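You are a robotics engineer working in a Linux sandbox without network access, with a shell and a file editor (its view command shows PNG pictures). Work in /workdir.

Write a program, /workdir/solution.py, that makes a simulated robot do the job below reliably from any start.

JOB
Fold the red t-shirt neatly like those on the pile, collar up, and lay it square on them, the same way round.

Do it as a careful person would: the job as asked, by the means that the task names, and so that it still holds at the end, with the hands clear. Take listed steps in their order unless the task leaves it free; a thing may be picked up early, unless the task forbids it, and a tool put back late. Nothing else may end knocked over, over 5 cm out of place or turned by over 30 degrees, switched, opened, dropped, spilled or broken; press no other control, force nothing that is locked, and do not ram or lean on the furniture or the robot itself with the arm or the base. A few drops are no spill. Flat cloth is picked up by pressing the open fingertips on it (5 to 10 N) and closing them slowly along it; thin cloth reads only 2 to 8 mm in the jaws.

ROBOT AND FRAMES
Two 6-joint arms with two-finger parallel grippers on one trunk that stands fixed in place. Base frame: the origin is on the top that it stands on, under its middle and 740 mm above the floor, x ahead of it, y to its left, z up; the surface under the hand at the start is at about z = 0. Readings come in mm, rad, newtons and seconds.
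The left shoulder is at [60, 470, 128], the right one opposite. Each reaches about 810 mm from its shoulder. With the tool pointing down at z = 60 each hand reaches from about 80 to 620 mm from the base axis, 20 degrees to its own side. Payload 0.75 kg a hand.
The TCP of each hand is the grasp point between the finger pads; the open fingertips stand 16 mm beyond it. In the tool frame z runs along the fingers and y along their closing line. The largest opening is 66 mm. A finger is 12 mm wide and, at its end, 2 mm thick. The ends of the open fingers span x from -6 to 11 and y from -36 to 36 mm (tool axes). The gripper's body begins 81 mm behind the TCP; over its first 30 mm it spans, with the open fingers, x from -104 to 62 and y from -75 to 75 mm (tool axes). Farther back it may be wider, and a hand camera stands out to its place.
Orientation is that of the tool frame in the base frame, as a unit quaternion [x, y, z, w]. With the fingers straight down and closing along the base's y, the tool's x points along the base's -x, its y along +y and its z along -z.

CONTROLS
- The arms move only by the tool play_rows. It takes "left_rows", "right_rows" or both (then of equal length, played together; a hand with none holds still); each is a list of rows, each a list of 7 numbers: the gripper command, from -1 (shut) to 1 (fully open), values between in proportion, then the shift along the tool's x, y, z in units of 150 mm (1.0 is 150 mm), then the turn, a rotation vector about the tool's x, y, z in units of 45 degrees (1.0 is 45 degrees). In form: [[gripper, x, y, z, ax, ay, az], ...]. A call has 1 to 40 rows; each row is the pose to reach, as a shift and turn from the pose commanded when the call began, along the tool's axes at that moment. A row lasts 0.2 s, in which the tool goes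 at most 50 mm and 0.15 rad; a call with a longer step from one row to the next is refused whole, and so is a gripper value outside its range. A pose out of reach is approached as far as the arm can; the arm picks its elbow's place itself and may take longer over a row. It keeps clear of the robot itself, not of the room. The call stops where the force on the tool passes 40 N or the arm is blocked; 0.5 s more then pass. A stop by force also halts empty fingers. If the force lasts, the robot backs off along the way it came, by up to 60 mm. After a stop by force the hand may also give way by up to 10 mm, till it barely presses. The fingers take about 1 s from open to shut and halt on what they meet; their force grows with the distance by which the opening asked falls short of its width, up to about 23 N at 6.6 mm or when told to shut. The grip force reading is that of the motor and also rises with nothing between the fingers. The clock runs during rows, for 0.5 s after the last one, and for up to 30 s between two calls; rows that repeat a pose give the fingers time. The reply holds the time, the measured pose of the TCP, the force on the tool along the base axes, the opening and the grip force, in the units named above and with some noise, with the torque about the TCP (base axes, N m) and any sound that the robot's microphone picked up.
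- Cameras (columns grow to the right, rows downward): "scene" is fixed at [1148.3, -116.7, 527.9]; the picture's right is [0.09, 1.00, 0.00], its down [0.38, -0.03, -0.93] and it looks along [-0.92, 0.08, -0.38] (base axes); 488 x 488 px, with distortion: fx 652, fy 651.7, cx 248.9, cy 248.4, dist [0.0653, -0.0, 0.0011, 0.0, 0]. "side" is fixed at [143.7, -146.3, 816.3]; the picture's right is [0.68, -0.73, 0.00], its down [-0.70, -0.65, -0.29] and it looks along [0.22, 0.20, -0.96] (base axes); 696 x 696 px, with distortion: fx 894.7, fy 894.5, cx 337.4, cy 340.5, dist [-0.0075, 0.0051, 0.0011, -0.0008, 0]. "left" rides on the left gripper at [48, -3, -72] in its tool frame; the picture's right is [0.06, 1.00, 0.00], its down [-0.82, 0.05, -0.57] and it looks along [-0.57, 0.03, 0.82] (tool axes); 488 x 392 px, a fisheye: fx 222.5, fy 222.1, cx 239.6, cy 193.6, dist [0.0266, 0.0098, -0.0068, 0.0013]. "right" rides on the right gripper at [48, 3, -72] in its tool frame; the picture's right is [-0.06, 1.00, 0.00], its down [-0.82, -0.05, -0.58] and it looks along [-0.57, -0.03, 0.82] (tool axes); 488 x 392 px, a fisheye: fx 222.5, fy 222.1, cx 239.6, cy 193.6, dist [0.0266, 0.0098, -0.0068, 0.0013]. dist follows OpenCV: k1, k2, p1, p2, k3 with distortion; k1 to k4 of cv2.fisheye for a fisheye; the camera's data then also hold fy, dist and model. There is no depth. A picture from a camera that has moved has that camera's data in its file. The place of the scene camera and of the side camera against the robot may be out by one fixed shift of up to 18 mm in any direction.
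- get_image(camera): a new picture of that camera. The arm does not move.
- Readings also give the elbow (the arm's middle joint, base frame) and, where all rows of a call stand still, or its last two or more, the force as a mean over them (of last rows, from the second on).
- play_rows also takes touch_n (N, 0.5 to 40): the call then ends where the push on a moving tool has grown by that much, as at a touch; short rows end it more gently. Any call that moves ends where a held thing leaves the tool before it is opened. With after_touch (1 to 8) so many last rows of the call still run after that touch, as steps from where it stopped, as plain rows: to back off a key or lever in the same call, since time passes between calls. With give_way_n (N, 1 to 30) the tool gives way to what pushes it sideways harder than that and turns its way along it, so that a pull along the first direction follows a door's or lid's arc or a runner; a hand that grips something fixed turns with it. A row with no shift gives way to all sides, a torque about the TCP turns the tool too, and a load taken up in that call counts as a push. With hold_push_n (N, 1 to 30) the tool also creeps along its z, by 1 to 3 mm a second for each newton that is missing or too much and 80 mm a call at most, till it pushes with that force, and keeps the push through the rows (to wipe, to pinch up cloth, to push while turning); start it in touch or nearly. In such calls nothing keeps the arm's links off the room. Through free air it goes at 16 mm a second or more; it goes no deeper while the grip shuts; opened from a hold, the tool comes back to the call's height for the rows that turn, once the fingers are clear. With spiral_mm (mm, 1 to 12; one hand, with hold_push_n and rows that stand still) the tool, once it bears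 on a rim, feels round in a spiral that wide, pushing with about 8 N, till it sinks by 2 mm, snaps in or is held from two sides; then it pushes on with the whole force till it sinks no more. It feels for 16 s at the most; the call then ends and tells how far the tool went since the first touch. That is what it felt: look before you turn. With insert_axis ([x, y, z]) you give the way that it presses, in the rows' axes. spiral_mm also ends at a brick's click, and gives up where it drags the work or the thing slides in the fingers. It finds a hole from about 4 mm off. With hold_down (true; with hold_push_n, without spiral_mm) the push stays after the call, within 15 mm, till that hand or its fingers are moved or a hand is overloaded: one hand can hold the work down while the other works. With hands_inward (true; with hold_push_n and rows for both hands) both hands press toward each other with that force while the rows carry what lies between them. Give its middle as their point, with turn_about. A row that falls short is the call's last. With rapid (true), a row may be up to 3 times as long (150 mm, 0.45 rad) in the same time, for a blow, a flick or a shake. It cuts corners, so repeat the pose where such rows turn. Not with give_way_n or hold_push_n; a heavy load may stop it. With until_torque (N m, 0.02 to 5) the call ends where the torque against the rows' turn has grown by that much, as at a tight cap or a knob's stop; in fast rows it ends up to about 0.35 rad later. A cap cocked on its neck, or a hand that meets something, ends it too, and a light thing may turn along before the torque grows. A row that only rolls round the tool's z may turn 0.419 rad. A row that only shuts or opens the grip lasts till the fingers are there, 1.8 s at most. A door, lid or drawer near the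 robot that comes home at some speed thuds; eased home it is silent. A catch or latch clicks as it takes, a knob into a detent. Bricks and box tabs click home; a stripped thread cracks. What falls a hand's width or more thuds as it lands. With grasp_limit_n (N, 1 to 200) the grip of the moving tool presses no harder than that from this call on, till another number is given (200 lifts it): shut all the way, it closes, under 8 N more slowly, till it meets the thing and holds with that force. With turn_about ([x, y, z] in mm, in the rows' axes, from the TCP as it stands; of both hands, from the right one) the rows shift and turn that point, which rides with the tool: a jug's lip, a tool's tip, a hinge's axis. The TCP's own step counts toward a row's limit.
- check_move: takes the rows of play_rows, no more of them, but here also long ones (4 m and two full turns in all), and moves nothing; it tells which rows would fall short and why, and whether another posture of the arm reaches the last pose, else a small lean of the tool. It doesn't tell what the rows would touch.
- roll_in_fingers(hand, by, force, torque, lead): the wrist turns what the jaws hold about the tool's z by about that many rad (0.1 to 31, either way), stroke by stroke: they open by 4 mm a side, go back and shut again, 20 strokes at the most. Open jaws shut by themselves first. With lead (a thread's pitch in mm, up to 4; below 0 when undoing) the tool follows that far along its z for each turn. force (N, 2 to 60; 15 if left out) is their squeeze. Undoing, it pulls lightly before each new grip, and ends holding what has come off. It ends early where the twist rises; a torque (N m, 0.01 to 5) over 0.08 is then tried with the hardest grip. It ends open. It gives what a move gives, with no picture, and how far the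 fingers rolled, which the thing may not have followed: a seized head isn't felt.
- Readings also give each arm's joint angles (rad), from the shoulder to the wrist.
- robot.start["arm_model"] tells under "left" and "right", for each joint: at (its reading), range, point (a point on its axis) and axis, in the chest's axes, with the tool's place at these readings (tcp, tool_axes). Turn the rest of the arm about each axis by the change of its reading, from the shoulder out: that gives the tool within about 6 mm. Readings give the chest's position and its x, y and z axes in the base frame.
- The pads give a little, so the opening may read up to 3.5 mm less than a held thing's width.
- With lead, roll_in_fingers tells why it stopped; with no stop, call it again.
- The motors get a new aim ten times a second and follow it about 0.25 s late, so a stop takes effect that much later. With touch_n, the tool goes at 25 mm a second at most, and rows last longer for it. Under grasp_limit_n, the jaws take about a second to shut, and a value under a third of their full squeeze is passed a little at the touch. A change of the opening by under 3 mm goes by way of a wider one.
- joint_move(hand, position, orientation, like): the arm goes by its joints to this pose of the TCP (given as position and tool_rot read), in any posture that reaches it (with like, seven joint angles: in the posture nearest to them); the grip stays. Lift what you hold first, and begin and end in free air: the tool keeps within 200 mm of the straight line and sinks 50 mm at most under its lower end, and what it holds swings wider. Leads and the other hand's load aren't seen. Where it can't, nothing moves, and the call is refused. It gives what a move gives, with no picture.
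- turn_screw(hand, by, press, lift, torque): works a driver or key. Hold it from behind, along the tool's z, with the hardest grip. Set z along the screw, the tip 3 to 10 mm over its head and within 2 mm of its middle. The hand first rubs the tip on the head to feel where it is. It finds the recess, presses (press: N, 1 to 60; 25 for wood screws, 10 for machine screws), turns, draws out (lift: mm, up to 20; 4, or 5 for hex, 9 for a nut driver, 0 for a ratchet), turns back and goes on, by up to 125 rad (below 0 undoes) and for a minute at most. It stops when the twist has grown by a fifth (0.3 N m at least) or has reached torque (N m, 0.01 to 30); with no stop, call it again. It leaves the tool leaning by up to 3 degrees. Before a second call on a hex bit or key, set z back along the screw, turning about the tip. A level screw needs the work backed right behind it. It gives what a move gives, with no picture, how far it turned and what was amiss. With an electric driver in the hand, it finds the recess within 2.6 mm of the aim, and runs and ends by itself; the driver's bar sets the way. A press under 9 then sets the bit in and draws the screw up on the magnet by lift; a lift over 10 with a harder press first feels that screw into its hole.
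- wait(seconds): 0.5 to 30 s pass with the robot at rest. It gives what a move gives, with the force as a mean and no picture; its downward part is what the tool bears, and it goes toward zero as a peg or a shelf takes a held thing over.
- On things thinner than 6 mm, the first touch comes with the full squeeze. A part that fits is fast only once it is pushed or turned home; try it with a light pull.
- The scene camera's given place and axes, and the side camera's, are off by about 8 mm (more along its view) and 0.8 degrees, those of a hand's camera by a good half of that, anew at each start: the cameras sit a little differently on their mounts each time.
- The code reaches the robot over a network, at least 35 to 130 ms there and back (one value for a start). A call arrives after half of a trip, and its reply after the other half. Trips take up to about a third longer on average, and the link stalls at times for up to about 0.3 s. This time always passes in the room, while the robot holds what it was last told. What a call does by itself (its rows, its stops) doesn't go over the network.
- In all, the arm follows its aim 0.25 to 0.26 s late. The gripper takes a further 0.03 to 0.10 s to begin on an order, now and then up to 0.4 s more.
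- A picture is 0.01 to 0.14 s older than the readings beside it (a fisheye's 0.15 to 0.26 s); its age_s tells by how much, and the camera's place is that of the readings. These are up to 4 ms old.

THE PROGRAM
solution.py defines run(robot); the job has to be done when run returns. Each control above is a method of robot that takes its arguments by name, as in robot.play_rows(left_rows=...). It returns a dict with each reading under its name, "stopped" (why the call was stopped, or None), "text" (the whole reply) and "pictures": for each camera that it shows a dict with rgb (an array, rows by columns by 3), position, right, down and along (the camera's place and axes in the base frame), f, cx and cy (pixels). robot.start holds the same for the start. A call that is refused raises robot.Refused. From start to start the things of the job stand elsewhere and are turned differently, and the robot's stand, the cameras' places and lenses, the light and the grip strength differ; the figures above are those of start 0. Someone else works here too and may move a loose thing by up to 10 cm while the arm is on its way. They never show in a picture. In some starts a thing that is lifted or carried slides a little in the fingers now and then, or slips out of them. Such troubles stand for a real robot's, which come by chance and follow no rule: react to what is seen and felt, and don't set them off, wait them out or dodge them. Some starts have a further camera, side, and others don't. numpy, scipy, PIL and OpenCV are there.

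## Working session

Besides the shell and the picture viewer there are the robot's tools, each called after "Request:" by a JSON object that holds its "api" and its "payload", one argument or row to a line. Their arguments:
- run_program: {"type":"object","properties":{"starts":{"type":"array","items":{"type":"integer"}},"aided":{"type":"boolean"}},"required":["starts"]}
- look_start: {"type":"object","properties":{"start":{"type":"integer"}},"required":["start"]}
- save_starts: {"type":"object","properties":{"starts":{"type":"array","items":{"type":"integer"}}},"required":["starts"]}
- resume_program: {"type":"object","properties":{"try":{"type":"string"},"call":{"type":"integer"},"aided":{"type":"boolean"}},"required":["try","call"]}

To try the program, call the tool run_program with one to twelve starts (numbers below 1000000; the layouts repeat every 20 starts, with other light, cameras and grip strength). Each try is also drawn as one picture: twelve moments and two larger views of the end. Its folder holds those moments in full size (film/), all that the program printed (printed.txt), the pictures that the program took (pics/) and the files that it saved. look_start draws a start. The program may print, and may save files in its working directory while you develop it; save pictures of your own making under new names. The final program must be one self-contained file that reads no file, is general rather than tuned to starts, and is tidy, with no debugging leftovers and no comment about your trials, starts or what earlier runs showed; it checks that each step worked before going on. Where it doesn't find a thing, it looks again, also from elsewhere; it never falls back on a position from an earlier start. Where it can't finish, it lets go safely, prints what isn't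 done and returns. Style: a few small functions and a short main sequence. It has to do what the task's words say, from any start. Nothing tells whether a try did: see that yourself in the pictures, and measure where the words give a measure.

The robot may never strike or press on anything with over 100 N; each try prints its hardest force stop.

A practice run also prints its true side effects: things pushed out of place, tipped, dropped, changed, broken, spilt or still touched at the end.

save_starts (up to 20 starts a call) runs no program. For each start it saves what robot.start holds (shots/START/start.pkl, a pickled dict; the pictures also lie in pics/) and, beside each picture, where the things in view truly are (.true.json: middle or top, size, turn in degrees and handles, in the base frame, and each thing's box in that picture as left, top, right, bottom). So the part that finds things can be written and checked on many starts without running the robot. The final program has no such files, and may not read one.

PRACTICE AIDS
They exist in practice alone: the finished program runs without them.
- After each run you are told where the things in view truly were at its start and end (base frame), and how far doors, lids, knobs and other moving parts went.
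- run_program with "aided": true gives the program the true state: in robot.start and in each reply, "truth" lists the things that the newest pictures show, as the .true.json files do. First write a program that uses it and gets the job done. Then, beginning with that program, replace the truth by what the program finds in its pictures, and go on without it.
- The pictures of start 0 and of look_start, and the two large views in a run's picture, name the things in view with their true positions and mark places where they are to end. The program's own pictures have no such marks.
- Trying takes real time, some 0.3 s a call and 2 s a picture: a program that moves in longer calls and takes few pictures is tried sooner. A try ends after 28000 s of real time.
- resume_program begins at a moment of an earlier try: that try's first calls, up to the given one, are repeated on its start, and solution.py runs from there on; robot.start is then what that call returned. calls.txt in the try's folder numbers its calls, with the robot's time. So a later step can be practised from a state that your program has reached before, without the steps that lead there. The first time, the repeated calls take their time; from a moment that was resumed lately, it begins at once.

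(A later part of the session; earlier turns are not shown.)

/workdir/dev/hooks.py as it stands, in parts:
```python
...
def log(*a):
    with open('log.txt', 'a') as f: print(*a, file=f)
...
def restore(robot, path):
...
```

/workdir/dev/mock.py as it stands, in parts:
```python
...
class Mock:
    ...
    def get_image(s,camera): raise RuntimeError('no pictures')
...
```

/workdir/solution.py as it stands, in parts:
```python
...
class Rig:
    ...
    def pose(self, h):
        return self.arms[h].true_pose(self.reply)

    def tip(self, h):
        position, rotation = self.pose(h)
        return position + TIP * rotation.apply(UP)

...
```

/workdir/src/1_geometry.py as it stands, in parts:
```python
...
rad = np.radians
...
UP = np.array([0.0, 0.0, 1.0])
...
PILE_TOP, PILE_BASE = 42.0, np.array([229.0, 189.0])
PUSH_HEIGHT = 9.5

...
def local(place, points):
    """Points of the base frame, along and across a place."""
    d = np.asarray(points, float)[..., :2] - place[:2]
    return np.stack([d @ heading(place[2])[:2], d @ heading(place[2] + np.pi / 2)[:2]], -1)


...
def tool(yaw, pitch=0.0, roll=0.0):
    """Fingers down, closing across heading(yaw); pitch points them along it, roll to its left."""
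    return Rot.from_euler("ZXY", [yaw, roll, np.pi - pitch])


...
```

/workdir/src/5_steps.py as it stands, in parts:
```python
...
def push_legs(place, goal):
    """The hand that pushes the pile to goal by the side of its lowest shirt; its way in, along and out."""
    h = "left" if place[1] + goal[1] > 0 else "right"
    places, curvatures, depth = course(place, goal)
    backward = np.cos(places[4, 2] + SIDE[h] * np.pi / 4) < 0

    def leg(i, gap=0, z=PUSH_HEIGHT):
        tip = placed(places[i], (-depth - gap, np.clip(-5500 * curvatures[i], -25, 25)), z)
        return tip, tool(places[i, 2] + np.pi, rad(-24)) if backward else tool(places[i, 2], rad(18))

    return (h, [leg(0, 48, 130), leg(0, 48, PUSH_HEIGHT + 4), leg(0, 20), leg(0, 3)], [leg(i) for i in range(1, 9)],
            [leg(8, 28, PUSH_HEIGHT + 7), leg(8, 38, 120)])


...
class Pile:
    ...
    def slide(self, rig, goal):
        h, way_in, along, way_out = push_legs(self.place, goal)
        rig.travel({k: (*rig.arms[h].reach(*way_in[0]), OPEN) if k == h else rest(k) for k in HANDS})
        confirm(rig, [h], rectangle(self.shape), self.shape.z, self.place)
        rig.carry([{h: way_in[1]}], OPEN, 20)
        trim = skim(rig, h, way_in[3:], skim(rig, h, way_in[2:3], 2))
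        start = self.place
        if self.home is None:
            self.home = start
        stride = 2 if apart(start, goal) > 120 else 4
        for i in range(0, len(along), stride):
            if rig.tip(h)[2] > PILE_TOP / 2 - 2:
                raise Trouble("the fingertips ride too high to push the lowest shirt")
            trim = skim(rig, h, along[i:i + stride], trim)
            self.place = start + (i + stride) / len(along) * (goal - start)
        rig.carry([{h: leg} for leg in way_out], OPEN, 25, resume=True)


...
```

Request:
{"api": "run_program", "payload": {
  "starts": [72,73,74,75,76,77,78,79,67,84,86,89],
  "aided": true
}}

```text
start 72: the program ran to its end; ended at 140 s after 72 calls; force stops 0; side effects: none; picture: runs/021_start72/film.png
truly, at the start (base frame, mm): red t-shirt middle [282.0, 0.0, 2.0], its own corners (two of the hem, then the upper outer ends) [[542.0, -117.0, 2.0], [476.0, 209.0, 2.0], [119.0, 224.0, 3.0], [220.0, -270.0, 3.0]], the middle of its top edge [83.0, -41.0, 2.0], 100% lying open; folded red t-shirt middle [394.0, 402.0, 31.0], turned 94.0 degrees; folded red t-shirt middle [392.0, 409.0, 10.0], turned 91.0 degrees
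truly, at the end (base frame, mm): red t-shirt middle [410.0, 402.0, 60.0], its own corners (two of the hem, then the upper outer ends) [[339.0, 396.0, 45.0], [337.0, 441.0, 48.0], [362.0, 368.0, 59.0], [342.0, 458.0, 67.0]], the middle of its top edge [297.0, 411.0, 43.0], 25% lying open; folded red t-shirt middle [401.0, 392.0, 31.0], turned 89.0 degrees; folded red t-shirt middle [402.0, 392.0, 10.0], turned 89.0 degrees

start 73: the program ran to its end; ended at 159 s after 85 calls; force stops 1, the hardest at 40 N; side effects: none; picture: runs/021_start73/film.png
truly, at the start (base frame, mm): red t-shirt middle [257.0, 45.0, 2.0], its own corners (two of the hem, then the upper outer ends) [[506.0, -93.0, 2.0], [467.0, 238.0, 2.0], [114.0, 282.0, 3.0], [173.0, -219.0, 3.0]], the middle of its top edge [55.0, 22.0, 2.0], 100% lying open; folded red t-shirt middle [329.0, 444.0, 31.0], turned 92.0 degrees; folded red t-shirt middle [329.0, 452.0, 10.0], turned 89.0 degrees
truly, at the end (base frame, mm): red t-shirt middle [325.0, 442.0, 57.0], its own corners (two of the hem, then the upper outer ends) [[247.0, 411.0, 47.0], [241.0, 486.0, 49.0], [266.0, 422.0, 51.0], [244.0, 479.0, 63.0]], the middle of its top edge [212.0, 432.0, 43.0], 27% lying open; folded red t-shirt middle [323.0, 430.0, 31.0], turned 95.0 degrees; folded red t-shirt middle [320.0, 426.0, 10.0], turned 93.0 degrees
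Trying again: stopped in row 4 (left hand): the force on the tool passed its limit at 40 N (the readings are from after the stop); the commanded pose is now the measured one.

start 74: the program ran to its end; ended at 138 s after 72 calls; force stops 0; side effects: none; picture: runs/021_start74/film.png
truly, at the start (base frame, mm): red t-shirt middle [296.0, 31.0, 2.0], its own corners (two of the hem, then the upper outer ends) [[525.0, -139.0, 2.0], [530.0, 194.0, 2.0], [185.0, 285.0, 3.0], [177.0, -219.0, 3.0]], the middle of its top edge [93.0, 34.0, 2.0], 100% lying open; folded red t-shirt middle [382.0, 373.0, 31.0], turned 115.0 degrees; folded red t-shirt middle [380.0, 383.0, 10.0], turned 113.0 degrees
truly, at the end (base frame, mm): red t-shirt middle [396.0, 384.0, 59.0], its own corners (two of the hem, then the upper outer ends) [[327.0, 328.0, 48.0], [291.0, 385.0, 49.0], [374.0, 323.0, 51.0], [334.0, 399.0, 72.0]], the middle of its top edge [294.0, 347.0, 43.0], 24% lying open; folded red t-shirt middle [388.0, 375.0, 31.0], turned 115.0 degrees; folded red t-shirt middle [387.0, 383.0, 10.0], turned 112.0 degrees

start 75: the program ran to its end; ended at 141 s after 72 calls; force stops 0; side effects: none; picture: runs/021_start75/film.png
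truly, at the start (base frame, mm): red t-shirt middle [265.0, 63.0, 2.0], its own corners (two of the hem, then the upper outer ends) [[499.0, -100.0, 2.0], [494.0, 233.0, 2.0], [146.0, 313.0, 3.0], [154.0, -191.0, 3.0]], the middle of its top edge [62.0, 60.0, 2.0], 100% lying open; folded red t-shirt middle [393.0, 471.0, 31.0], turned 105.0 degrees; folded red t-shirt middle [391.0, 473.0, 10.0], turned 102.0 degrees
truly, at the end (base frame, mm): red t-shirt middle [405.0, 471.0, 58.0], its own corners (two of the hem, then the upper outer ends) [[341.0, 427.0, 49.0], [303.0, 487.0, 51.0], [367.0, 457.0, 48.0], [329.0, 503.0, 66.0]], the middle of its top edge [299.0, 452.0, 43.0], 25% lying open; folded red t-shirt middle [400.0, 472.0, 31.0], turned 105.0 degrees; folded red t-shirt middle [398.0, 471.0, 10.0], turned 102.0 degrees

start 76: the program ran to its end; ended at 163 s after 84 calls; force stops 1, the hardest at 40 N; side effects: lw pile was pushed out of place; picture: runs/021_start76/film.png
truly, at the start (base frame, mm): red t-shirt middle [281.0, 72.0, 2.0], its own corners (two of the hem, then the upper outer ends) [[518.0, -86.0, 2.0], [506.0, 246.0, 2.0], [158.0, 320.0, 3.0], [175.0, -184.0, 3.0]], the middle of its top edge [78.0, 65.0, 2.0], 100% lying open; folded red t-shirt middle [373.0, 495.0, 31.0], turned 98.0 degrees; folded red t-shirt middle [371.0, 498.0, 10.0], turned 95.0 degrees
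truly, at the end (base frame, mm): red t-shirt middle [390.0, 515.0, 52.0], its own corners (two of the hem, then the upper outer ends) [[298.0, 497.0, 48.0], [306.0, 562.0, 34.0], [334.0, 516.0, 43.0], [319.0, 553.0, 49.0]], the middle of its top edge [280.0, 497.0, 43.0], 26% lying open; folded red t-shirt middle [385.0, 402.0, 10.0], turned 89.0 degrees; folded red t-shirt middle [382.0, 480.0, 34.0], turned 93.0 degrees
Trying again: stopped in row 4 (left hand): the force on the tool passed its limit at 40 N (the readings are from after the stop); the commanded pose is now the measured one.

start 77: the program ran to its end; ended at 183 s after 98 calls; force stops 0; side effects: none; picture: runs/021_start77/film.png
truly, at the start (base frame, mm): red t-shirt middle [309.0, 103.0, 2.0], its own corners (two of the hem, then the upper outer ends) [[541.0, -62.0, 2.0], [540.0, 270.0, 2.0], [193.0, 355.0, 3.0], [195.0, -150.0, 3.0]], the middle of its top edge [106.0, 102.0, 2.0], 100% lying open; folded red t-shirt middle [369.0, 534.0, 31.0], turned 98.0 degrees; folded red t-shirt middle [367.0, 537.0, 10.0], turned 96.0 degrees
truly, at the end (base frame, mm): red t-shirt middle [387.0, 540.0, 59.0], its own corners (two of the hem, then the upper outer ends) [[297.0, 498.0, 47.0], [331.0, 575.0, 55.0], [336.0, 537.0, 48.0], [324.0, 577.0, 65.0]], the middle of its top edge [274.0, 529.0, 43.0], 26% lying open; folded red t-shirt middle [368.0, 495.0, 10.0], turned 92.0 degrees; folded red t-shirt middle [373.0, 530.0, 31.0], turned 96.0 degrees
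Trying again: the fingertips ride too high to push the lowest shirt.
Trying again: what the hand came for has been moved.

start 78: the program ran to its end; ended at 140 s after 72 calls; force stops 0; side effects: none; picture: runs/021_start78/film.png
truly, at the start (base frame, mm): red t-shirt middle [285.0, 16.0, 2.0], its own corners (two of the hem, then the upper outer ends) [[532.0, -126.0, 2.0], [499.0, 205.0, 2.0], [146.0, 256.0, 3.0], [196.0, -246.0, 3.0]], the middle of its top edge [83.0, -4.0, 2.0], 100% lying open; folded red t-shirt middle [312.0, 417.0, 31.0], turned 107.0 degrees; folded red t-shirt middle [310.0, 421.0, 10.0], turned 105.0 degrees
truly, at the end (base frame, mm): red t-shirt middle [331.0, 427.0, 58.0], its own corners (two of the hem, then the upper outer ends) [[242.0, 372.0, 47.0], [233.0, 436.0, 46.0], [282.0, 400.0, 51.0], [273.0, 475.0, 71.0]], the middle of its top edge [225.0, 409.0, 43.0], 24% lying open; folded red t-shirt middle [332.0, 402.0, 31.0], turned 103.0 degrees; folded red t-shirt middle [333.0, 383.0, 10.0], turned 99.0 degrees

start 79: the program ran to its end; ended at 136 s after 73 calls; force stops 1, the hardest at 40 N; side effects: none; picture: runs/021_start79/film.png
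truly, at the start (base frame, mm): red t-shirt middle [287.0, -149.0, 2.0], its own corners (two of the hem, then the upper outer ends) [[546.0, -269.0, 2.0], [483.0, 58.0, 2.0], [127.0, 77.0, 3.0], [222.0, -418.0, 3.0]], the middle of its top edge [88.0, -187.0, 2.0], 100% lying open; folded red t-shirt middle [313.0, 364.0, 31.0], turned 95.0 degrees; folded red t-shirt middle [311.0, 370.0, 10.0], turned 92.0 degrees
truly, at the end (base frame, mm): red t-shirt middle [325.0, 366.0, 55.0], its own corners (two of the hem, then the upper outer ends) [[226.0, 349.0, 48.0], [230.0, 406.0, 43.0], [255.0, 320.0, 60.0], [268.0, 402.0, 50.0]], the middle of its top edge [217.0, 369.0, 43.0], 26% lying open; folded red t-shirt middle [320.0, 354.0, 31.0], turned 91.0 degrees; folded red t-shirt middle [320.0, 351.0, 10.0], turned 89.0 degrees
Trying again: stopped in row 2 (left hand): the force on the tool passed its limit at 40 N (the readings are from after the stop); the commanded pose is now the measured one.

start 67: the program ran to its end; ended at 136 s after 72 calls; force stops 0; side effects: none; picture: runs/021_start67/film.png
truly, at the start (base frame, mm): red t-shirt middle [304.0, 62.0, 2.0], its own corners (two of the hem, then the upper outer ends) [[542.0, -94.0, 2.0], [528.0, 238.0, 2.0], [178.0, 309.0, 3.0], [200.0, -195.0, 3.0]], the middle of its top edge [101.0, 53.0, 2.0], 100% lying open; folded red t-shirt middle [346.0, 432.0, 31.0], turned 83.0 degrees; folded red t-shirt middle [348.0, 447.0, 10.0], turned 80.0 degrees
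truly, at the end (base frame, mm): red t-shirt middle [367.0, 447.0, 58.0], its own corners (two of the hem, then the upper outer ends) [[300.0, 456.0, 48.0], [309.0, 507.0, 45.0], [314.0, 424.0, 54.0], [309.0, 517.0, 63.0]], the middle of its top edge [247.0, 480.0, 43.0], 27% lying open; folded red t-shirt middle [349.0, 427.0, 31.0], turned 77.0 degrees; folded red t-shirt middle [350.0, 425.0, 10.0], turned 76.0 degrees

start 84: the program ran to its end; ended at 140 s after 72 calls; force stops 0; side effects: none; picture: runs/021_start84/film.png
truly, at the start (base frame, mm): red t-shirt middle [267.0, 96.0, 2.0], its own corners (two of the hem, then the upper outer ends) [[486.0, -86.0, 2.0], [510.0, 246.0, 2.0], [171.0, 356.0, 3.0], [134.0, -147.0, 3.0]], the middle of its top edge [65.0, 111.0, 2.0], 100% lying open; folded red t-shirt middle [419.0, 482.0, 31.0], turned 92.0 degrees; folded red t-shirt middle [419.0, 490.0, 10.0], turned 90.0 degrees
truly, at the end (base frame, mm): red t-shirt middle [440.0, 489.0, 59.0], its own corners (two of the hem, then the upper outer ends) [[354.0, 481.0, 48.0], [344.0, 536.0, 46.0], [396.0, 457.0, 51.0], [395.0, 565.0, 71.0]], the middle of its top edge [332.0, 501.0, 43.0], 25% lying open; folded red t-shirt middle [432.0, 471.0, 31.0], turned 85.0 degrees; folded red t-shirt middle [432.0, 471.0, 10.0], turned 84.0 degrees

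start 86: the program ran to its end; ended at 161 s after 84 calls; force stops 1, the hardest at 40 N; side effects: none; picture: runs/021_start86/film.png
truly, at the start (base frame, mm): red t-shirt middle [285.0, 27.0, 2.0], its own corners (two of the hem, then the upper outer ends) [[512.0, -145.0, 2.0], [521.0, 188.0, 2.0], [177.0, 282.0, 3.0], [164.0, -222.0, 3.0]], the middle of its top edge [82.0, 33.0, 2.0], 100% lying open; folded red t-shirt middle [319.0, 549.0, 31.0], turned 71.0 degrees; folded red t-shirt middle [324.0, 555.0, 10.0], turned 69.0 degrees
truly, at the end (base frame, mm): red t-shirt middle [334.0, 562.0, 57.0], its own corners (two of the hem, then the upper outer ends) [[242.0, 561.0, 45.0], [266.0, 650.0, 56.0], [286.0, 576.0, 53.0], [311.0, 634.0, 70.0]], the middle of its top edge [245.0, 619.0, 47.0], 25% lying open; folded red t-shirt middle [322.0, 552.0, 31.0], turned 66.0 degrees; folded red t-shirt middle [323.0, 546.0, 10.0], turned 66.0 degrees
Trying again: stopped in row 4 (left hand): the force on the tool passed its limit at 40 N (the readings are from after the stop); the commanded pose is now the measured one.

start 89: the program ran to its end; ended at 147 s after 82 calls; force stops 0; side effects: none; picture: runs/021_start89/film.png
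truly, at the start (base frame, mm): red t-shirt middle [258.0, -15.0, 2.0], its own corners (two of the hem, then the upper outer ends) [[497.0, -171.0, 2.0], [481.0, 162.0, 2.0], [131.0, 231.0, 3.0], [155.0, -273.0, 3.0]], the middle of its top edge [55.0, -25.0, 2.0], 100% lying open; folded red t-shirt middle [344.0, 394.0, 31.0], turned 70.0 degrees; folded red t-shirt middle [350.0, 398.0, 10.0], turned 68.0 degrees
truly, at the end (base frame, mm): red t-shirt middle [342.0, 397.0, 57.0], its own corners (two of the hem, then the upper outer ends) [[248.0, 368.0, 43.0], [274.0, 482.0, 45.0], [292.0, 388.0, 51.0], [286.0, 449.0, 66.0]], the middle of its top edge [236.0, 426.0, 43.0], 28% lying open; folded red t-shirt middle [334.0, 393.0, 31.0], turned 75.0 degrees; folded red t-shirt middle [335.0, 395.0, 10.0], turned 73.0 degrees
```

```bash
cd /workdir; for s in 73 76 77 79 86 78 72 84; do echo == $s; grep -E "^#[0-9]+ t=[0-9. ]+real=[0-9]+ \| [lr] [^|]*$|TRUE" runs/021_start$s/log.txt | cut -c1-105 | head -40; done
```

```text
== 73
#34 t=64.3 real=376 | l [337. 587.  14.] F=[1. 0. 3.] w=66.1  
#35 t=65.3 real=377 | l [337. 558.   6.] F=[ 5.  3. -2.] w=66.1  
#36 t=66.0 real=377 | l [337. 542.   9.] F=[ 4.  4. -2.] w=66.1  
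#37 t=67.4 real=380 | l [344. 478.  10.] F=[ 6.  2. -1.] w=66.1  
#38 t=68.8 real=383 | l [346. 415.  12.] F=[ 5.  1. -1.] w=66.1  
#39 t=70.1 real=385 | l [341. 354.  13.] F=[-4.  2.  2.] w=66.1  
#40 t=71.5 real=388 | l [335. 293.  12.] F=[-4.  2.  1.] w=66.1  
#41 t=73.4 real=390 | l [344. 328. 114.] F=[ 1. -1. -3.] w=66.1  
TRUE packet upper [292.0, 205.0] -15.0 lower [1. 7.] packet [3. 3.] top 81.0 neck [-109.    1.] corners [
TRUE packet upper [292.0, 205.0] -15.0 lower [1. 7.] packet [3. 3.] top 81.0 neck [-109.    1.] corners [
#62 t=122.7 real=850 | l [263.  64.  17.] F=[ 1. -1.  3.] w=65.6  
#63 t=123.7 real=851 | l [265.  91.   3.] F=[ 3. -9. -1.] w=65.6  
#64 t=124.4 real=855 | l [271. 110.   7.] F=[ 3. -9. -2.] w=65.6  
#65 t=125.8 real=879 | l [287. 168.  12.] F=[ 3. -7. -1.] w=65.6  
#66 t=127.2 real=903 | l [308. 221.  15.] F=[ 2. -8.  4.] w=65.6  
#67 t=128.5 real=929 | l [331. 275.  16.] F=[ 2. -9.  4.] w=65.6  
#68 t=130.0 real=948 | l [348. 315.  17.] F=[ 0.  1. -0.] w=65.6 stopped in row 4 (left hand): the force 
#69 t=131.2 real=949 | l [344. 290.  74.] F=[ 1. -1. -4.] w=65.6  
TRUE packet upper [354.0, 419.0] -4.0 lower [-0.  3.] packet [ 4. 11.] top 81.0 neck [-110.   11.] corner
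#77 t=145.7 real=964 | l [521. 417.  18.] F=[1. 0. 3.] w=65.6  
#78 t=146.7 real=964 | l [492. 419.   2.] F=[11. -2. -2.] w=65.6  
#79 t=147.4 real=967 | l [475. 420.   8.] F=[11. -1. -3.] w=65.6  
#80 t=148.8 real=981 | l [460. 436.  10.] F=[10. -2. -1.] w=65.7  
#81 t=150.2 real=991 | l [447. 455.  11.] F=[10. -1. -1.] w=65.6  
#82 t=152.1 real=994 | l [483. 457. 109.] F=[ 2.  0. -3.] w=65.6  
TRUE packet upper [323.0, 430.0] 5.0 lower [-3. -4.] packet [ 3. 12.] top 81.0 neck [-110.   12.] corners
== 76
#34 t=66.9 real=373 | l [358. 637.  13.] F=[1. 1. 3.] w=65.9  
#35 t=68.1 real=374 | l [361. 608.   4.] F=[ 5.  4. -1.] w=65.9  
#36 t=68.9 real=375 | l [363. 591.   8.] F=[ 7.  4. -2.] w=65.9  
#37 t=70.4 real=378 | l [381. 510.  12.] F=[ 6.  3. -1.] w=65.9  
#38 t=71.8 real=381 | l [393. 434.  14.] F=[4. 3. 4.] w=65.9  
#39 t=73.3 real=383 | l [396. 387.  14.] F=[-1. -0. -2.] w=65.9 stopped in row 4 (left hand): the force o
#40 t=74.5 real=385 | l [393. 409.  75.] F=[-0. -1. -4.] w=65.9  
#48 t=91.3 real=405 | l [401. 426.  14.] F=[2. 0. 3.] w=65.9  
#49 t=92.6 real=407 | l [402. 398.  11.] F=[2. 0. 3.] w=65.9  
#50 t=93.4 real=407 | l [402. 384.  11.] F=[-0.  2.  6.] w=65.9  
#51 t=94.8 real=410 | l [415. 321.  10.] F=[-6.  5.  8.] w=65.9  
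#52 t=96.3 real=414 | l [418. 255.  11.] F=[-5.  5.  4.] w=65.8  
#53 t=98.4 real=416 | l [423. 284. 108.] F=[ 0. -1. -3.] w=65.9  
TRUE packet upper [375.0, 169.0] -14.0 lower [0. 7.] packet [8. 9.] top 87.0 neck [-101.   -1.] corners [
TRUE packet upper [375.0, 169.0] -14.0 lower [0. 7.] packet [8. 9.] top 87.0 neck [-101.   -1.] corners [
#74 t=145.1 real=788 | l [366.  29.  15.] F=[-3.  7.  1.] w=65.8  
#75 t=146.4 real=789 | l [367.  53.  12.] F=[-7. 12. -1.] w=65.8  
#76 t=147.2 real=794 | l [367.  71.  -1.] F=[  7. -13.  -2.] w=65.8  
#77 t=148.6 real=816 | l [383. 152.  10.] F=[  6. -10.   0.] w=65.8  
#78 t=150.2 real=838 | l [392. 233.  15.] F=[ 6. -8. -1.] w=65.8  
#79 t=151.6 real=860 | l [399. 315.  18.] F=[ 5. -4.  6.] w=65.8  
#80 t=153.0 real=883 | l [395. 383.  19.] F=[  2. -10.  18.] w=65.8  
#81 t=155.1 real=898 | l [393. 368. 117.] F=[ 1.  0. -3.] w=65.8  
TRUE packet upper [382.0, 480.0] 3.0 lower [ -1. -78.] packet [10. 35.] top 86.0 neck [-101.   22.] corne
== 77
#34 t=66.5 real=368 | l [383. 670.  15.] F=[1. 0. 3.] w=65.3  
#35 t=67.5 real=369 | l [385. 641.   4.] F=[ 5.  4. -2.] w=65.3  
#36 t=68.3 real=370 | l [387. 625.   9.] F=[ 6.  4. -2.] w=65.3  
#37 t=69.7 real=373 | l [402. 537.  11.] F=[ 7.  3. -0.] w=65.3  
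#38 t=71.2 real=376 | l [409. 450.  11.] F=[ 6.  1. -2.] w=65.3  
#39 t=72.5 real=379 | l [406. 365.  13.] F=[-4.  1.  2.] w=65.7  
#40 t=73.9 real=382 | l [403. 282.  16.] F=[-4.  6.  8.] w=65.5  
#41 t=75.9 real=384 | l [406. 314. 114.] F=[ 0. -1. -4.] w=65.5  
TRUE packet upper [360.0, 196.0] -8.0 lower [ 0. 12.] packet [12.  1.] top 87.0 neck [-101.   -0.] corner
TRUE packet upper [360.0, 196.0] -8.0 lower [ 0. 12.] packet [12.  1.] top 87.0 neck [-101.   -0.] corner
#62 t=121.2 real=761 | l [354.  44.  16.] F=[-3.  6.  1.] w=65.5  
#63 t=122.2 real=762 | l [357.  73.  -1.] F=[  8. -13.  -0.] w=65.5  
#64 t=123.0 real=763 | l [359.  89.   8.] F=[  6. -11.  -2.] w=65.5  
#65 t=124.4 real=781 | l [372. 172.  15.] F=[ 6. -8. -1.] w=65.5  
#66 t=125.8 real=801 | l [393. 258.  20.] F=[ 5. -4.  9.] w=65.5  
#67 t=127.0 real=813 | l [387. 236.  71.] F=[ 1. -0. -4.] w=65.5  
TRUE packet upper [384.0, 366.0] -6.0 lower [  0. -40.] packet [12. 11.] top 86.0 neck [-102.   10.] corn
TRUE packet upper [384.0, 366.0] -6.0 lower [  0. -40.] packet [12. 11.] top 86.0 neck [-102.   10.] corn
#78 t=150.3 real=840 | l [406. 199.  18.] F=[ 1. -0.  3.] w=65.5  
#79 t=151.3 real=848 | l [406. 225.   3.] F=[ 5. -7. -3.] w=65.5  
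#80 t=152.1 real=859 | l [410. 241.   8.] F=[ 7. -6. -1.] w=65.5  
#81 t=153.4 real=881 | l [420. 291.  11.] F=[ 6. -5.  1.] w=65.5  
#82 t=154.4 real=898 | l [420. 335.  13.] F=[ 7. -6.  3.] w=65.4  
#83 t=155.4 real=911 | l [415. 377.  13.] F=[ 6. -7.  7.] w=65.5  
#84 t=156.4 real=924 | l [407. 418.  14.] F=[ 5. -9. 14.] w=65.4  
#85 t=158.3 real=929 | l [405. 395. 112.] F=[ 1. -0. -4.] w=65.5  
TRUE packet upper [350.0, 566.0] 6.0 lower [ -2. -49.] packet [12. 12.] top 86.0 neck [-102.   12.] corne
#90 t=169.1 real=939 | l [344. 691.  13.] F=[-0.  1.  3.] w=65.5  
#91 t=170.0 real=942 | l [344. 661.   4.] F=[ 4.  5. -2.] w=65.5  
#92 t=170.8 real=949 | l [346. 645.   9.] F=[ 4.  4. -2.] w=65.5  
#93 t=172.2 real=960 | l [358. 630.   9.] F=[ 2.  4. -1.] w=65.5  
#94 t=173.6 real=971 | l [377. 619.  14.] F=[-5. -3.  1.] w=65.7  
#95 t=175.6 real=976 | l [375. 655. 108.] F=[ 1.  0. -4.] w=65.7  
TRUE packet upper [373.0, 530.0] 6.0 lower [ -9. -34.] packet [15.  8.] top 86.0 neck [-99.   9.] corners
== 79
#34 t=63.0 real=362 | l [316. 509.  13.] F=[-0.  0.  2.] w=66.0  
#35 t=64.0 real=362 | l [317. 481.   7.] F=[ 4.  2. -1.] w=66.0  
#36 t=64.8 real=363 | l [319. 464.   8.] F=[ 5.  2. -1.] w=66.0  
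#37 t=66.0 real=365 | l [327. 421.  12.] F=[-3.  2.  2.] w=66.0  
#38 t=67.0 real=367 | l [338. 382.  13.] F=[-4.  4. 10.] w=66.0  
#39 t=68.0 real=369 | l [343. 342.  12.] F=[-5.  7. 11.] w=66.0  
#40 t=69.2 real=372 | l [345. 312.  10.] F=[ 4. -2. -1.] w=66.0 stopped in row 2 (left hand): the force o
#41 t=70.4 real=373 | l [347. 334.  73.] F=[ 1. -2. -3.] w=66.0  
TRUE packet upper [308.0, 214.0] -9.0 lower [ 1. 11.] packet [4. 6.] top 80.0 neck [-103.    9.] corners 
TRUE packet upper [308.0, 214.0] -9.0 lower [ 1. 11.] packet [4. 6.] top 80.0 neck [-103.    9.] corners 
#63 t=120.7 real=810 | l [302.  74.  16.] F=[ 0. -1.  2.] w=65.7  
#64 t=121.7 real=811 | l [305. 102.   1.] F=[ 4. -9. -2.] w=65.7  
#65 t=122.5 real=814 | l [307. 117.   8.] F=[ 4. -9. -1.] w=65.7  
#66 t=123.5 real=830 | l [320. 157.  12.] F=[ 4. -9. -2.] w=65.7  
#67 t=124.5 real=844 | l [327. 191.  13.] F=[ 4. -7.  2.] w=65.7  
#68 t=125.5 real=861 | l [332. 225.  15.] F=[ 2. -8.  7.] w=65.7  
#69 t=126.5 real=880 | l [334. 257.  16.] F=[ 3. -9. 12.] w=65.7  
#70 t=128.5 real=891 | l [338. 235. 111.] F=[ 1. -1. -4.] w=65.7  
TRUE packet upper [320.0, 354.0] 1.0 lower [-0. -3.] packet [ 5. 12.] top 80.0 neck [-103.   17.] corners
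== 86
#34 t=68.1 real=378 | l [369. 683.  14.] F=[1. 0. 3.] w=65.4  
#35 t=69.1 real=379 | l [358. 658.   4.] F=[ 6.  5. -1.] w=65.4  
#36 t=70.0 real=381 | l [353. 642.   8.] F=[ 6.  4. -2.] w=65.4  
#37 t=71.4 real=383 | l [325. 564.  13.] F=[ 5.  4. -2.] w=65.4  
#38 t=72.9 real=387 | l [302. 487.  12.] F=[ 5.  3. -2.] w=65.4  
#39 t=74.4 real=389 | l [281. 407.  13.] F=[ 5.  1. -1.] w=65.4  
#40 t=76.0 real=393 | l [263. 329.  11.] F=[ 3.  0. -2.] w=65.4  
#41 t=78.1 real=395 | l [265. 367. 117.] F=[ 1.  0. -4.] w=65.4  
TRUE packet upper [243.0, 234.0] -6.0 lower [1. 8.] packet [7. 9.] top 82.0 neck [-97.  24.] corners [[-9
TRUE packet upper [243.0, 234.0] -6.0 lower [1. 8.] packet [7. 9.] top 82.0 neck [-97.  24.] corners [[-9
#62 t=124.5 real=749 | l [233.  93.  17.] F=[ 0. -1.  2.] w=66.1  
#63 t=125.5 real=750 | l [234. 123.   4.] F=[ 4. -8. -2.] w=66.1  
#64 t=126.4 real=755 | l [235. 139.   8.] F=[ 3. -8. -1.] w=66.1  
#65 t=127.8 real=782 | l [244. 218.  15.] F=[ 2. -8.  3.] w=66.1  
#66 t=129.3 real=804 | l [256. 290.  17.] F=[ 1. -9.  6.] w=66.1  
#67 t=130.7 real=823 | l [263. 314.  18.] F=[-1.  4.  0.] w=66.1 stopped in row 4 (left hand): the force 
#68 t=131.9 real=826 | l [252. 291.  78.] F=[ 1.  0. -5.] w=66.1  
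TRUE packet upper [292.0, 408.0] -21.0 lower [ 3. -4.] packet [ 7. 15.] top 82.0 neck [-97.  30.] corners
#74 t=144.9 real=840 | l [272. 266.  17.] F=[ 0. -1.  3.] w=66.1  
#75 t=146.0 real=841 | l [281. 293.   9.] F=[ 3. -6. -2.] w=66.1  
#76 t=146.8 real=847 | l [287. 307.   9.] F=[ 3. -6. -2.] w=66.1  
#77 t=147.8 real=865 | l [304. 345.  11.] F=[ 3. -6. -1.] w=66.1  
#78 t=148.9 real=882 | l [311. 374.  13.] F=[ 2. -7.  5.] w=66.1  
#79 t=150.0 real=899 | l [312. 409.  13.] F=[ 0. -8. 12.] w=66.0  
#80 t=151.2 real=915 | l [310. 446.  11.] F=[ 2. -9. 13.] w=65.8  
#81 t=153.3 real=926 | l [290. 423. 116.] F=[ 1.  0. -3.] w=66.0  
TRUE packet upper [322.0, 552.0] -24.0 lower [ 3. -5.] packet [ 7. 14.] top 82.0 neck [-98.  30.] corners
== 78
#34 t=66.8 real=357 | l [287. 562.  14.] F=[1. 1. 3.] w=65.5  
#35 t=67.9 real=358 | l [294. 535.   9.] F=[ 4.  2. -2.] w=65.5  
#36 t=68.8 real=358 | l [300. 519.   9.] F=[ 6.  3. -2.] w=65.5  
#37 t=70.2 real=361 | l [322. 461.   9.] F=[-4.  0.  1.] w=65.6  
#38 t=71.7 real=364 | l [339. 407.   8.] F=[-3.  1.  1.] w=65.5  
#39 t=73.2 real=367 | l [351. 350.  10.] F=[-4.  2.  0.] w=65.5  
#40 t=74.6 real=370 | l [357. 293.  10.] F=[-6.  2. -0.] w=65.5  
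#41 t=76.6 real=372 | l [363. 326. 113.] F=[ 0. -1. -5.] w=65.5  
TRUE packet upper [320.0, 199.0] -8.0 lower [ 1. 11.] packet [4. 9.] top 88.0 neck [-102.   15.] corners 
TRUE packet upper [320.0, 199.0] -8.0 lower [ 1. 11.] packet [4. 9.] top 88.0 neck [-102.   15.] corners 
#62 t=122.6 real=838 | l [306.  59.  17.] F=[-1. -0.  2.] w=65.6  
#63 t=123.7 real=839 | l [309.  88.   1.] F=[  5. -10.  -3.] w=65.6  
#64 t=124.7 real=843 | l [313. 103.   8.] F=[  5. -10.  -1.] w=65.6  
#65 t=126.2 real=866 | l [328. 160.  12.] F=[ 4. -8. -1.] w=65.6  
#66 t=127.6 real=889 | l [342. 210.  15.] F=[ 4. -7.  1.] w=65.6  
#67 t=129.0 real=911 | l [356. 264.  18.] F=[ 3. -9. 10.] w=65.6  
#68 t=130.4 real=929 | l [363. 311.  20.] F=[  1. -14.  25.] w=66.0  
#69 t=132.5 real=940 | l [373. 302. 114.] F=[ 1. -1. -4.] w=65.7  
TRUE packet upper [332.0, 402.0] 13.0 lower [ -3. -19.] packet [ 5. 25.] top 87.0 neck [-103.   31.] corn
== 72
#34 t=60.7 real=318 | l [402. 552.  15.] F=[1. 0. 2.] w=66.0  
#35 t=61.6 real=319 | l [402. 524.   7.] F=[ 4.  2. -1.] w=66.0  
#36 t=62.4 real=320 | l [403. 508.   6.] F=[ 5.  3. -2.] w=66.0  
#37 t=63.8 real=322 | l [409. 443.   9.] F=[-2.  0. -3.] w=66.0  
#38 t=65.2 real=324 | l [417. 385.  16.] F=[-6.  2.  4.] w=66.0  
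#39 t=66.7 real=326 | l [421. 329.  17.] F=[-4.  5.  8.] w=66.0  
#40 t=68.0 real=328 | l [424. 272.  17.] F=[-4. 10. 16.] w=66.0  
#41 t=70.0 real=330 | l [418. 295. 110.] F=[ 0. -1. -4.] w=66.0  
TRUE packet upper [385.0, 172.0] -9.0 lower [-0. 13.] packet [8. 0.] top 89.0 neck [-104.    5.] corners 
TRUE packet upper [385.0, 172.0] -9.0 lower [-0. 13.] packet [8. 0.] top 89.0 neck [-104.    5.] corners 
#62 t=122.2 real=810 | l [380.  37.  15.] F=[-7. 10. -1.] w=65.9  
#63 t=123.4 real=811 | l [385.  64.   5.] F=[  6. -10.  -0.] w=65.9  
#64 t=124.2 real=812 | l [387.  81.   3.] F=[  8. -12.  -2.] w=65.9  
#65 t=125.6 real=830 | l [397. 137.  11.] F=[  8. -10.  -1.] w=65.9  
#66 t=127.0 real=852 | l [406. 191.  15.] F=[ 5. -9.  1.] w=65.9  
#67 t=128.4 real=880 | l [411. 244.  16.] F=[ 3. -8.  7.] w=65.9  
#68 t=129.7 real=903 | l [415. 300.  17.] F=[ 4. -7.  6.] w=65.9  
#69 t=131.7 real=908 | l [417. 278. 111.] F=[ 1. -0. -5.] w=65.9  
TRUE packet upper [401.0, 392.0] -1.0 lower [1. 0.] packet [ 9. 10.] top 89.0 neck [-104.   17.] corners 
== 84
#34 t=65.3 real=364 | l [424. 628.  15.] F=[1. 1. 3.] w=65.4  
#35 t=66.3 real=365 | l [421. 604.   5.] F=[ 7.  6. -0.] w=65.4  
#36 t=67.1 real=365 | l [423. 583.   7.] F=[ 7.  4. -2.] w=65.4  
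#37 t=68.5 real=368 | l [432. 501.   9.] F=[ 8.  3. -2.] w=65.4  
#38 t=69.8 real=371 | l [434. 419.  12.] F=[ 6.  1. -2.] w=65.5  
#39 t=71.2 real=374 | l [424. 337.  13.] F=[-4.  1. -1.] w=65.5  
#40 t=72.6 real=376 | l [412. 255.  13.] F=[-6.  2.  1.] w=65.5  
#41 t=74.6 real=378 | l [425. 291. 111.] F=[ 1. -0. -4.] w=65.4  
TRUE packet upper [376.0, 165.0] -15.0 lower [1. 5.] packet [ 6. 12.] top 82.0 neck [-101.   13.] corners
TRUE packet upper [376.0, 165.0] -15.0 lower [1. 5.] packet [ 6. 12.] top 82.0 neck [-101.   13.] corners
#62 t=122.9 real=954 | l [347.  38.  15.] F=[-5. 11.  0.] w=66.1  
#63 t=123.8 real=955 | l [348.  55.   4.] F=[  6. -15.   2.] w=66.1  
#64 t=124.6 real=958 | l [359.  77.   4.] F=[  6. -14.  -2.] w=66.1  
#65 t=126.0 real=973 | l [392. 153.  12.] F=[  8. -10.  -2.] w=66.1  
#66 t=127.4 real=987 | l [412. 225.  16.] F=[ 6. -8.  3.] w=66.1  
#67 t=128.7 real=1000 | l [430. 298.  19.] F=[ 2. -8.  8.] w=66.1  
#68 t=130.1 real=1012 | l [440. 371.  19.] F=[  2. -10.  17.] w=66.1  
#69 t=132.1 real=1018 | l [436. 357. 114.] F=[-0.  0. -4.] w=66.1  
TRUE packet upper [432.0, 471.0] -5.0 lower [0. 0.] packet [ 6. 19.] top 82.0 neck [-102.   21.] corners 
```

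```bash
cd /workdir && python3 - <<'E'
f='src/5_steps.py'; s=open(f).read()
s=s.replace("return tip, tool(places[i, 2] + np.pi, rad(-24)) if backward else tool(places[i, 2], rad(18))","return tip, tool(places[i, 2] + np.pi, -PUSH_LEAN) if backward else tool(places[i, 2], PUSH_LEAN)")
open(f,'w').write(s)
f='src/1_geometry.py'; s=open(f).read()
s=s.replace("PUSH_HEIGHT = 9.5","PUSH_HEIGHT, PUSH_LEAN = 4.0, rad(10)")
open(f,'w').write(s)
E
cat > dev/x_ret.py <<'E'

_skim = skim
def skim(rig, h, legs, trim):
    t = _skim(rig, h, legs, trim)
    T = rig.robot.get_image(camera=h)['truth']
    f=sorted([t for t in T if t['name'].startswith('folded')],key=lambda t:t['centre'][2]); s=[t for t in T if t['name']=='red t-shirt']
    o='cmd %.1f tip %s F %s lean %.0f'%(legs[-1][0][2]+trim, rig.tip(h).round(), np.round(rig.reply[h+'_force']), np.degrees(np.arccos(-rig.pose(h)[1].apply(UP)[2])))
    if len(f)==2:
        pl=np.r_[f[1]['centre'][:2],rad(f[1]['yaw']-90)]
        o+=' upper %s %d tilt %d/%d lower %s'%(f[1]['centre'],f[1]['yaw']-90,f[0]['tilt'],f[1]['tilt'],local(pl,f[0]['centre']).round())
        if s: o+=' packet %s'%local(pl,s[0]['centre']).round()
    print(o); return t
def run(robot):
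    a = restore(robot, STATE)
    globals()[STATE.split('state_')[1][:-4]](*a)
E
cat > dev/xr.sh <<'E'
# sh dev/xr.sh RUN STEP "overrides" [main]
(cat src/*.py dev/hooks.py; echo "STATE='/workdir/runs/$1/state_$2.pkl'; $3"; cat dev/${4:-x_ret}.py) > solution.py; grep "STEP $2" runs/$1/log.txt
E
sh dev/xr.sh 021_start76 return_pile "pass"; for s in 78 86 73 79 77; do echo $s; grep STEP runs/021_start$s/log.txt | tr '\n' ' '; done
```

```text
STEP return_pile 69
78
STEP make_strip 0 STEP check_strip 27 STEP fetch_pile 29 STEP stack 43 STEP check_stack 55 STEP return_pile 57 86
STEP make_strip 0 STEP check_strip 27 STEP fetch_pile 29 STEP stack 43 STEP check_stack 55 STEP return_pile 57 73
STEP make_strip 0 STEP check_strip 27 STEP fetch_pile 29 STEP stack 43 STEP check_stack 55 STEP return_pile 57 79
STEP make_strip 0 STEP check_strip 27 STEP fetch_pile 29 STEP stack 44 STEP check_stack 56 STEP return_pile 58 77
STEP make_strip 0 STEP check_strip 27 STEP fetch_pile 29 STEP stack 43 STEP check_stack 55 STEP return_pile 57 
```

Request:
{"api": "resume_program", "payload": {
  "try": "021_start76",
  "call": 69,
  "aided": true
}}

```text
start 76: the program ran to its end; ended at 160 s after 20 calls; force stops 1, the hardest at 40 N; side effects: none; picture: runs/022_start76/film.png
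truly, at the start (base frame, mm): red t-shirt middle [281.0, 72.0, 2.0], its own corners (two of the hem, then the upper outer ends) [[518.0, -86.0, 2.0], [506.0, 246.0, 2.0], [158.0, 320.0, 3.0], [175.0, -184.0, 3.0]], the middle of its top edge [78.0, 65.0, 2.0], 100% lying open; folded red t-shirt middle [373.0, 495.0, 31.0], turned 98.0 degrees; folded red t-shirt middle [371.0, 498.0, 10.0], turned 95.0 degrees
truly, at the end (base frame, mm): red t-shirt middle [382.0, 513.0, 58.0], its own corners (two of the hem, then the upper outer ends) [[291.0, 492.0, 50.0], [298.0, 560.0, 51.0], [327.0, 515.0, 49.0], [310.0, 547.0, 64.0]], the middle of its top edge [274.0, 493.0, 43.0], 27% lying open; folded red t-shirt middle [376.0, 499.0, 31.0], turned 95.0 degrees; folded red t-shirt middle [375.0, 496.0, 10.0], turned 95.0 degrees
cmd 6.0 tip [364.  54.  -4.] F [  7. -12.  -1.] lean 11 upper [375.0, 169.0, 31.0] -14 tilt 0/0 lower [0. 7.] packet [8. 9.]
cmd 11.8 tip [367.  71.   2.] F [  5. -11.  -2.] lean 11 upper [376.0, 174.0, 31.0] -12 tilt 0/0 lower [1. 7.] packet [7. 9.]
cmd 13.5 tip [383. 153.   5.] F [ 6. -8. -2.] lean 10 upper [384.0, 255.0, 31.0] -6 tilt 0/0 lower [1. 7.] packet [ 8. 11.]
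cmd 12.5 tip [392. 232.  11.] F [ 7. -6.  0.] lean 10 upper [388.0, 333.0, 31.0] -2 tilt 0/0 lower [1. 1.] packet [ 8. 12.]
cmd 7.3 tip [396. 315.   6.] F [ 6. -6. -2.] lean 10 upper [385.0, 417.0, 31.0] 2 tilt 0/0 lower [-1. -2.] packet [ 7. 13.]
cmd 5.8 tip [392. 399.   5.] F [ 7. -2. -1.] lean 10 upper [376.0, 499.0, 31.0] 5 tilt 0/0 lower [-1. -3.] packet [ 7. 12.]
```

```bash
cd /workdir && cat runs/022_start76/log.txt | cut -c1-250; cat runs/022_start76/printed.txt | tail -3;  sed -n 66,95p runs/022_start76/calls.txt
```

```text
#1 t=138.0 real=280 | l [281. 187. 317.] F=[-3.  4. -5.] w=65.7 | r [ 249. -273.  225.] F=[-3. -2. -3.] w=66.1  
SEARCH 4 140 [374. 170.] -11 0.782
MEAS packet [378.2 171.7] -8.2 [217.  183.6] [38. -3.]
TRUE packet upper [375.0, 169.0] -14.0 lower [0. 7.] packet [8. 9.] top 87.0 neck [-101.   -1.] corners [[-87, -98], [104, -68], [99, 74], [-72, 114]] 0.26
#3 t=142.8 real=283 | l [366.  32. 127.] F=[-1.  1.  0.] w=65.7 | r [ 249. -271.  224.] F=[-1. -2. -1.] w=66.1  
SEARCH 4 18 [374. 164.] -8 0.323
SEARCH 4 130 [374. 164.] -8 0.323
#5 t=145.0 real=286 | l [367.  28.  12.] F=[ 1. -2.  3.] w=65.7  
#6 t=146.0 real=286 | l [364.  54.  -4.] F=[  7. -12.  -1.] w=65.7  
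#7 t=147.0 real=290 | l [367.  71.   2.] F=[  5. -11.  -2.] w=65.7  
#8 t=148.6 real=302 | l [383. 153.   5.] F=[ 6. -8. -2.] w=65.7  
#9 t=150.3 real=315 | l [392. 232.  11.] F=[ 7. -6.  0.] w=65.7  
#10 t=151.9 real=329 | l [396. 315.   6.] F=[ 6. -6. -2.] w=65.7  
#11 t=153.4 real=342 | l [392. 399.   5.] F=[ 7. -2. -1.] w=65.7  
#12 t=155.6 real=347 | l [394. 369. 115.] F=[ 1.  0. -4.] w=65.7  
#13 t=160.1 real=349 | l [300. 482. 329.] F=[-6. -0. -6.] w=65.7 | r [ 251. -270.  223.] F=[2. 1. 2.] w=66.1  
SEARCH 4 140 [374. 506.] 3 0.792
MEAS packet [378.4 510.1] 6.4 [216.2 185.7] [36. -2.]
TRUE packet upper [376.0, 499.0] 5.0 lower [-1. -3.] packet [ 7. 13.] top 87.0 neck [-102.    3.] corners [[-73, 118], [-88, -95], [106, -63], [99, 79]] 0.27
cmd 12.5 tip [392. 232.  11.] F [ 7. -6.  0.] lean 10 upper [388.0, 333.0, 31.0] -2 tilt 0/0 lower [1. 1.] packet [ 8. 12.]
cmd 7.3 tip [396. 315.   6.] F [ 6. -6. -2.] lean 10 upper [385.0, 417.0, 31.0] 2 tilt 0/0 lower [-1. -2.] packet [ 7. 13.]
cmd 5.8 tip [392. 399.   5.] F [ 7. -2. -1.] lean 10 upper [376.0, 499.0, 31.0] 5 tilt 0/0 lower [-1. -3.] packet [ 7. 12.]
66 129.6 s play_rows
67 131.3 s play_rows
68 135.5 s play_rows
69 135.7 s get_image
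70 138.0 s play_rows
71 138.1 s get_image
72 142.8 s play_rows
73 142.9 s get_image
74 145.0 s play_rows
75 146.0 s play_rows
76 146.2 s get_image
77 147.0 s play_rows
78 147.1 s get_image
79 148.6 s play_rows
80 148.9 s get_image
81 150.3 s play_rows
82 150.5 s get_image
83 151.9 s play_rows
84 152.0 s get_image
85 153.4 s play_rows
86 153.6 s get_image
87 155.6 s play_rows
88 160.1 s play_rows
89 160.3 s get_image
```

```bash
cd /workdir && sed -i 's/skim(rig, h, way_in\[2:3\], 2))/skim(rig, h, way_in[2:3], 7))/; s/leg(0, 48, PUSH_HEIGHT + 4)/leg(0, 48, PUSH_HEIGHT + 10)/' src/5_steps.py && sh dev/xr.sh 021_start78 return_pile pass
```

```text
STEP return_pile 57
```

Request:
{"api": "resume_program", "payload": {
  "try": "021_start78",
  "call": 57,
  "aided": true
}}

```text
start 78: the program ran to its end; ended at 137 s after 20 calls; force stops 0; side effects: none; picture: runs/023_start78/film.png
truly, at the start (base frame, mm): red t-shirt middle [285.0, 16.0, 2.0], its own corners (two of the hem, then the upper outer ends) [[532.0, -126.0, 2.0], [499.0, 205.0, 2.0], [146.0, 256.0, 3.0], [196.0, -246.0, 3.0]], the middle of its top edge [83.0, -4.0, 2.0], 100% lying open; folded red t-shirt middle [312.0, 417.0, 31.0], turned 107.0 degrees; folded red t-shirt middle [310.0, 421.0, 10.0], turned 105.0 degrees
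truly, at the end (base frame, mm): red t-shirt middle [328.0, 435.0, 58.0], its own corners (two of the hem, then the upper outer ends) [[241.0, 377.0, 47.0], [230.0, 440.0, 46.0], [280.0, 407.0, 51.0], [268.0, 480.0, 71.0]], the middle of its top edge [223.0, 413.0, 43.0], 25% lying open; folded red t-shirt middle [327.0, 423.0, 31.0], turned 105.0 degrees; folded red t-shirt middle [326.0, 420.0, 10.0], turned 104.0 degrees
cmd 11.0 tip [309.  85.   2.] F [ 5. -8. -2.] lean 11 upper [320.0, 199.0, 31.0] -8 tilt 0/0 lower [ 1. 11.] packet [4. 9.]
cmd 12.2 tip [312. 100.   4.] F [ 4. -9. -2.] lean 10 upper [321.0, 201.0, 31.0] -8 tilt 0/0 lower [ 2. 10.] packet [ 5. 10.]
cmd 12.0 tip [329. 158.   6.] F [ 5. -8. -0.] lean 10 upper [334.0, 258.0, 31.0] -7 tilt 0/0 lower [0. 7.] packet [ 4. 10.]
cmd 10.9 tip [344. 211.   7.] F [ 6. -6. -2.] lean 10 upper [338.0, 311.0, 31.0] -2 tilt 0/0 lower [-0.  3.] packet [ 4. 10.]
cmd 8.9 tip [358. 270.   6.] F [ 6. -5. -3.] lean 10 upper [337.0, 367.0, 31.0] 6 tilt 0/0 lower [-2. -3.] packet [ 4. 12.]
cmd 7.7 tip [366. 332.   5.] F [ 4. -4. -2.] lean 10 upper [327.0, 423.0, 31.0] 15 tilt 0/0 lower [-2. -4.] packet [ 4. 11.]
```

```bash
cd /workdir && sh dev/xr.sh 021_start86 return_pile pass
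```

```text
STEP return_pile 57
```

Request:
{"api": "resume_program", "payload": {
  "try": "021_start86",
  "call": 57,
  "aided": true
}}

```text
start 86: the program ran to its end; ended at 140 s after 20 calls; force stops 0; side effects: none; picture: runs/024_start86/film.png
truly, at the start (base frame, mm): red t-shirt middle [285.0, 27.0, 2.0], its own corners (two of the hem, then the upper outer ends) [[512.0, -145.0, 2.0], [521.0, 188.0, 2.0], [177.0, 282.0, 3.0], [164.0, -222.0, 3.0]], the middle of its top edge [82.0, 33.0, 2.0], 100% lying open; folded red t-shirt middle [319.0, 549.0, 31.0], turned 71.0 degrees; folded red t-shirt middle [324.0, 555.0, 10.0], turned 69.0 degrees
truly, at the end (base frame, mm): red t-shirt middle [342.0, 558.0, 57.0], its own corners (two of the hem, then the upper outer ends) [[251.0, 552.0, 45.0], [270.0, 642.0, 56.0], [294.0, 569.0, 53.0], [316.0, 628.0, 70.0]], the middle of its top edge [250.0, 610.0, 47.0], 26% lying open; folded red t-shirt middle [331.0, 549.0, 31.0], turned 69.0 degrees; folded red t-shirt middle [333.0, 548.0, 10.0], turned 68.0 degrees
cmd 11.0 tip [232. 122.   4.] F [ 2. -7. -3.] lean 10
cmd 10.9 tip [233. 138.   5.] F [ 3. -7. -1.] lean 10
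cmd 10.5 tip [243. 219.   8.] F [ 3. -6. -2.] lean 10
cmd 7.7 tip [256. 298.   7.] F [ 4. -5. -2.] lean 10
cmd 6.0 tip [276. 377.   5.] F [ 4. -4. -2.] lean 10
cmd 5.1 tip [298. 455.   4.] F [ 5. -1. -2.] lean 10
```

```bash
cd /workdir && sh dev/xr.sh 021_start79 fetch_pile pass
```

```text
STEP fetch_pile 29
```

Request:
{"api": "resume_program", "payload": {
  "try": "021_start79",
  "call": 29,
  "aided": true
}}

```text
start 79: the program ran to its end; ended at 75 s after 20 calls; force stops 0; side effects: lw pile was pushed out of place; picture: runs/025_start79/film.png
truly, at the start (base frame, mm): red t-shirt middle [287.0, -149.0, 2.0], its own corners (two of the hem, then the upper outer ends) [[546.0, -269.0, 2.0], [483.0, 58.0, 2.0], [127.0, 77.0, 3.0], [222.0, -418.0, 3.0]], the middle of its top edge [88.0, -187.0, 2.0], 100% lying open; folded red t-shirt middle [313.0, 364.0, 31.0], turned 95.0 degrees; folded red t-shirt middle [311.0, 370.0, 10.0], turned 92.0 degrees
truly, at the end (base frame, mm): red t-shirt middle [282.0, -44.0, 8.0], its own corners (two of the hem, then the upper outer ends) [[480.0, -140.0, 1.0], [485.0, -159.0, 6.0], [164.0, -26.0, 5.0], [208.0, 14.0, 1.0]], the middle of its top edge [110.0, 58.0, 2.0], 45% lying open; folded red t-shirt middle [295.0, 199.0, 31.0], turned 77.0 degrees; folded red t-shirt middle [298.0, 210.0, 10.0], turned 76.0 degrees
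cmd 11.0 tip [319. 478.  10.] F [2. 1. 2.] lean 10 upper [313.0, 364.0, 31.0] 5 tilt 0/0 lower [-1.  6.] packet [ -66. -404.]
cmd 6.7 tip [321. 462.   7.] F [0. 0. 3.] lean 10 upper [313.0, 358.0, 31.0] 6 tilt 0/0 lower [-1.  5.] packet [ -73. -397.]
cmd 4.7 tip [328. 420.   4.] F [-4.  3.  5.] lean 11 upper [312.0, 318.0, 31.0] 3 tilt 0/0 lower [-1.  7.] packet [ -49. -360.]
cmd 4.8 tip [335. 378.   4.] F [-5.  3.  4.] lean 11 upper [310.0, 279.0, 31.0] -2 tilt 0/0 lower [ 2. 10.] packet [ -17. -324.]
cmd 4.7 tip [338. 334.   4.] F [-4.  1. -0.] lean 11 upper [304.0, 238.0, 31.0] -8 tilt 0/0 lower [ 1. 14.] packet [  17. -282.]
cmd 4.4 tip [338. 293.   4.] F [-4.  4.  2.] lean 11 upper [295.0, 200.0, 31.0] -13 tilt 0/0 lower [ 1. 10.] packet [  42. -241.]
```

```bash
cd /workdir && sh dev/xr.sh 021_start76 fetch_pile pass
```

```text
STEP fetch_pile 29
```

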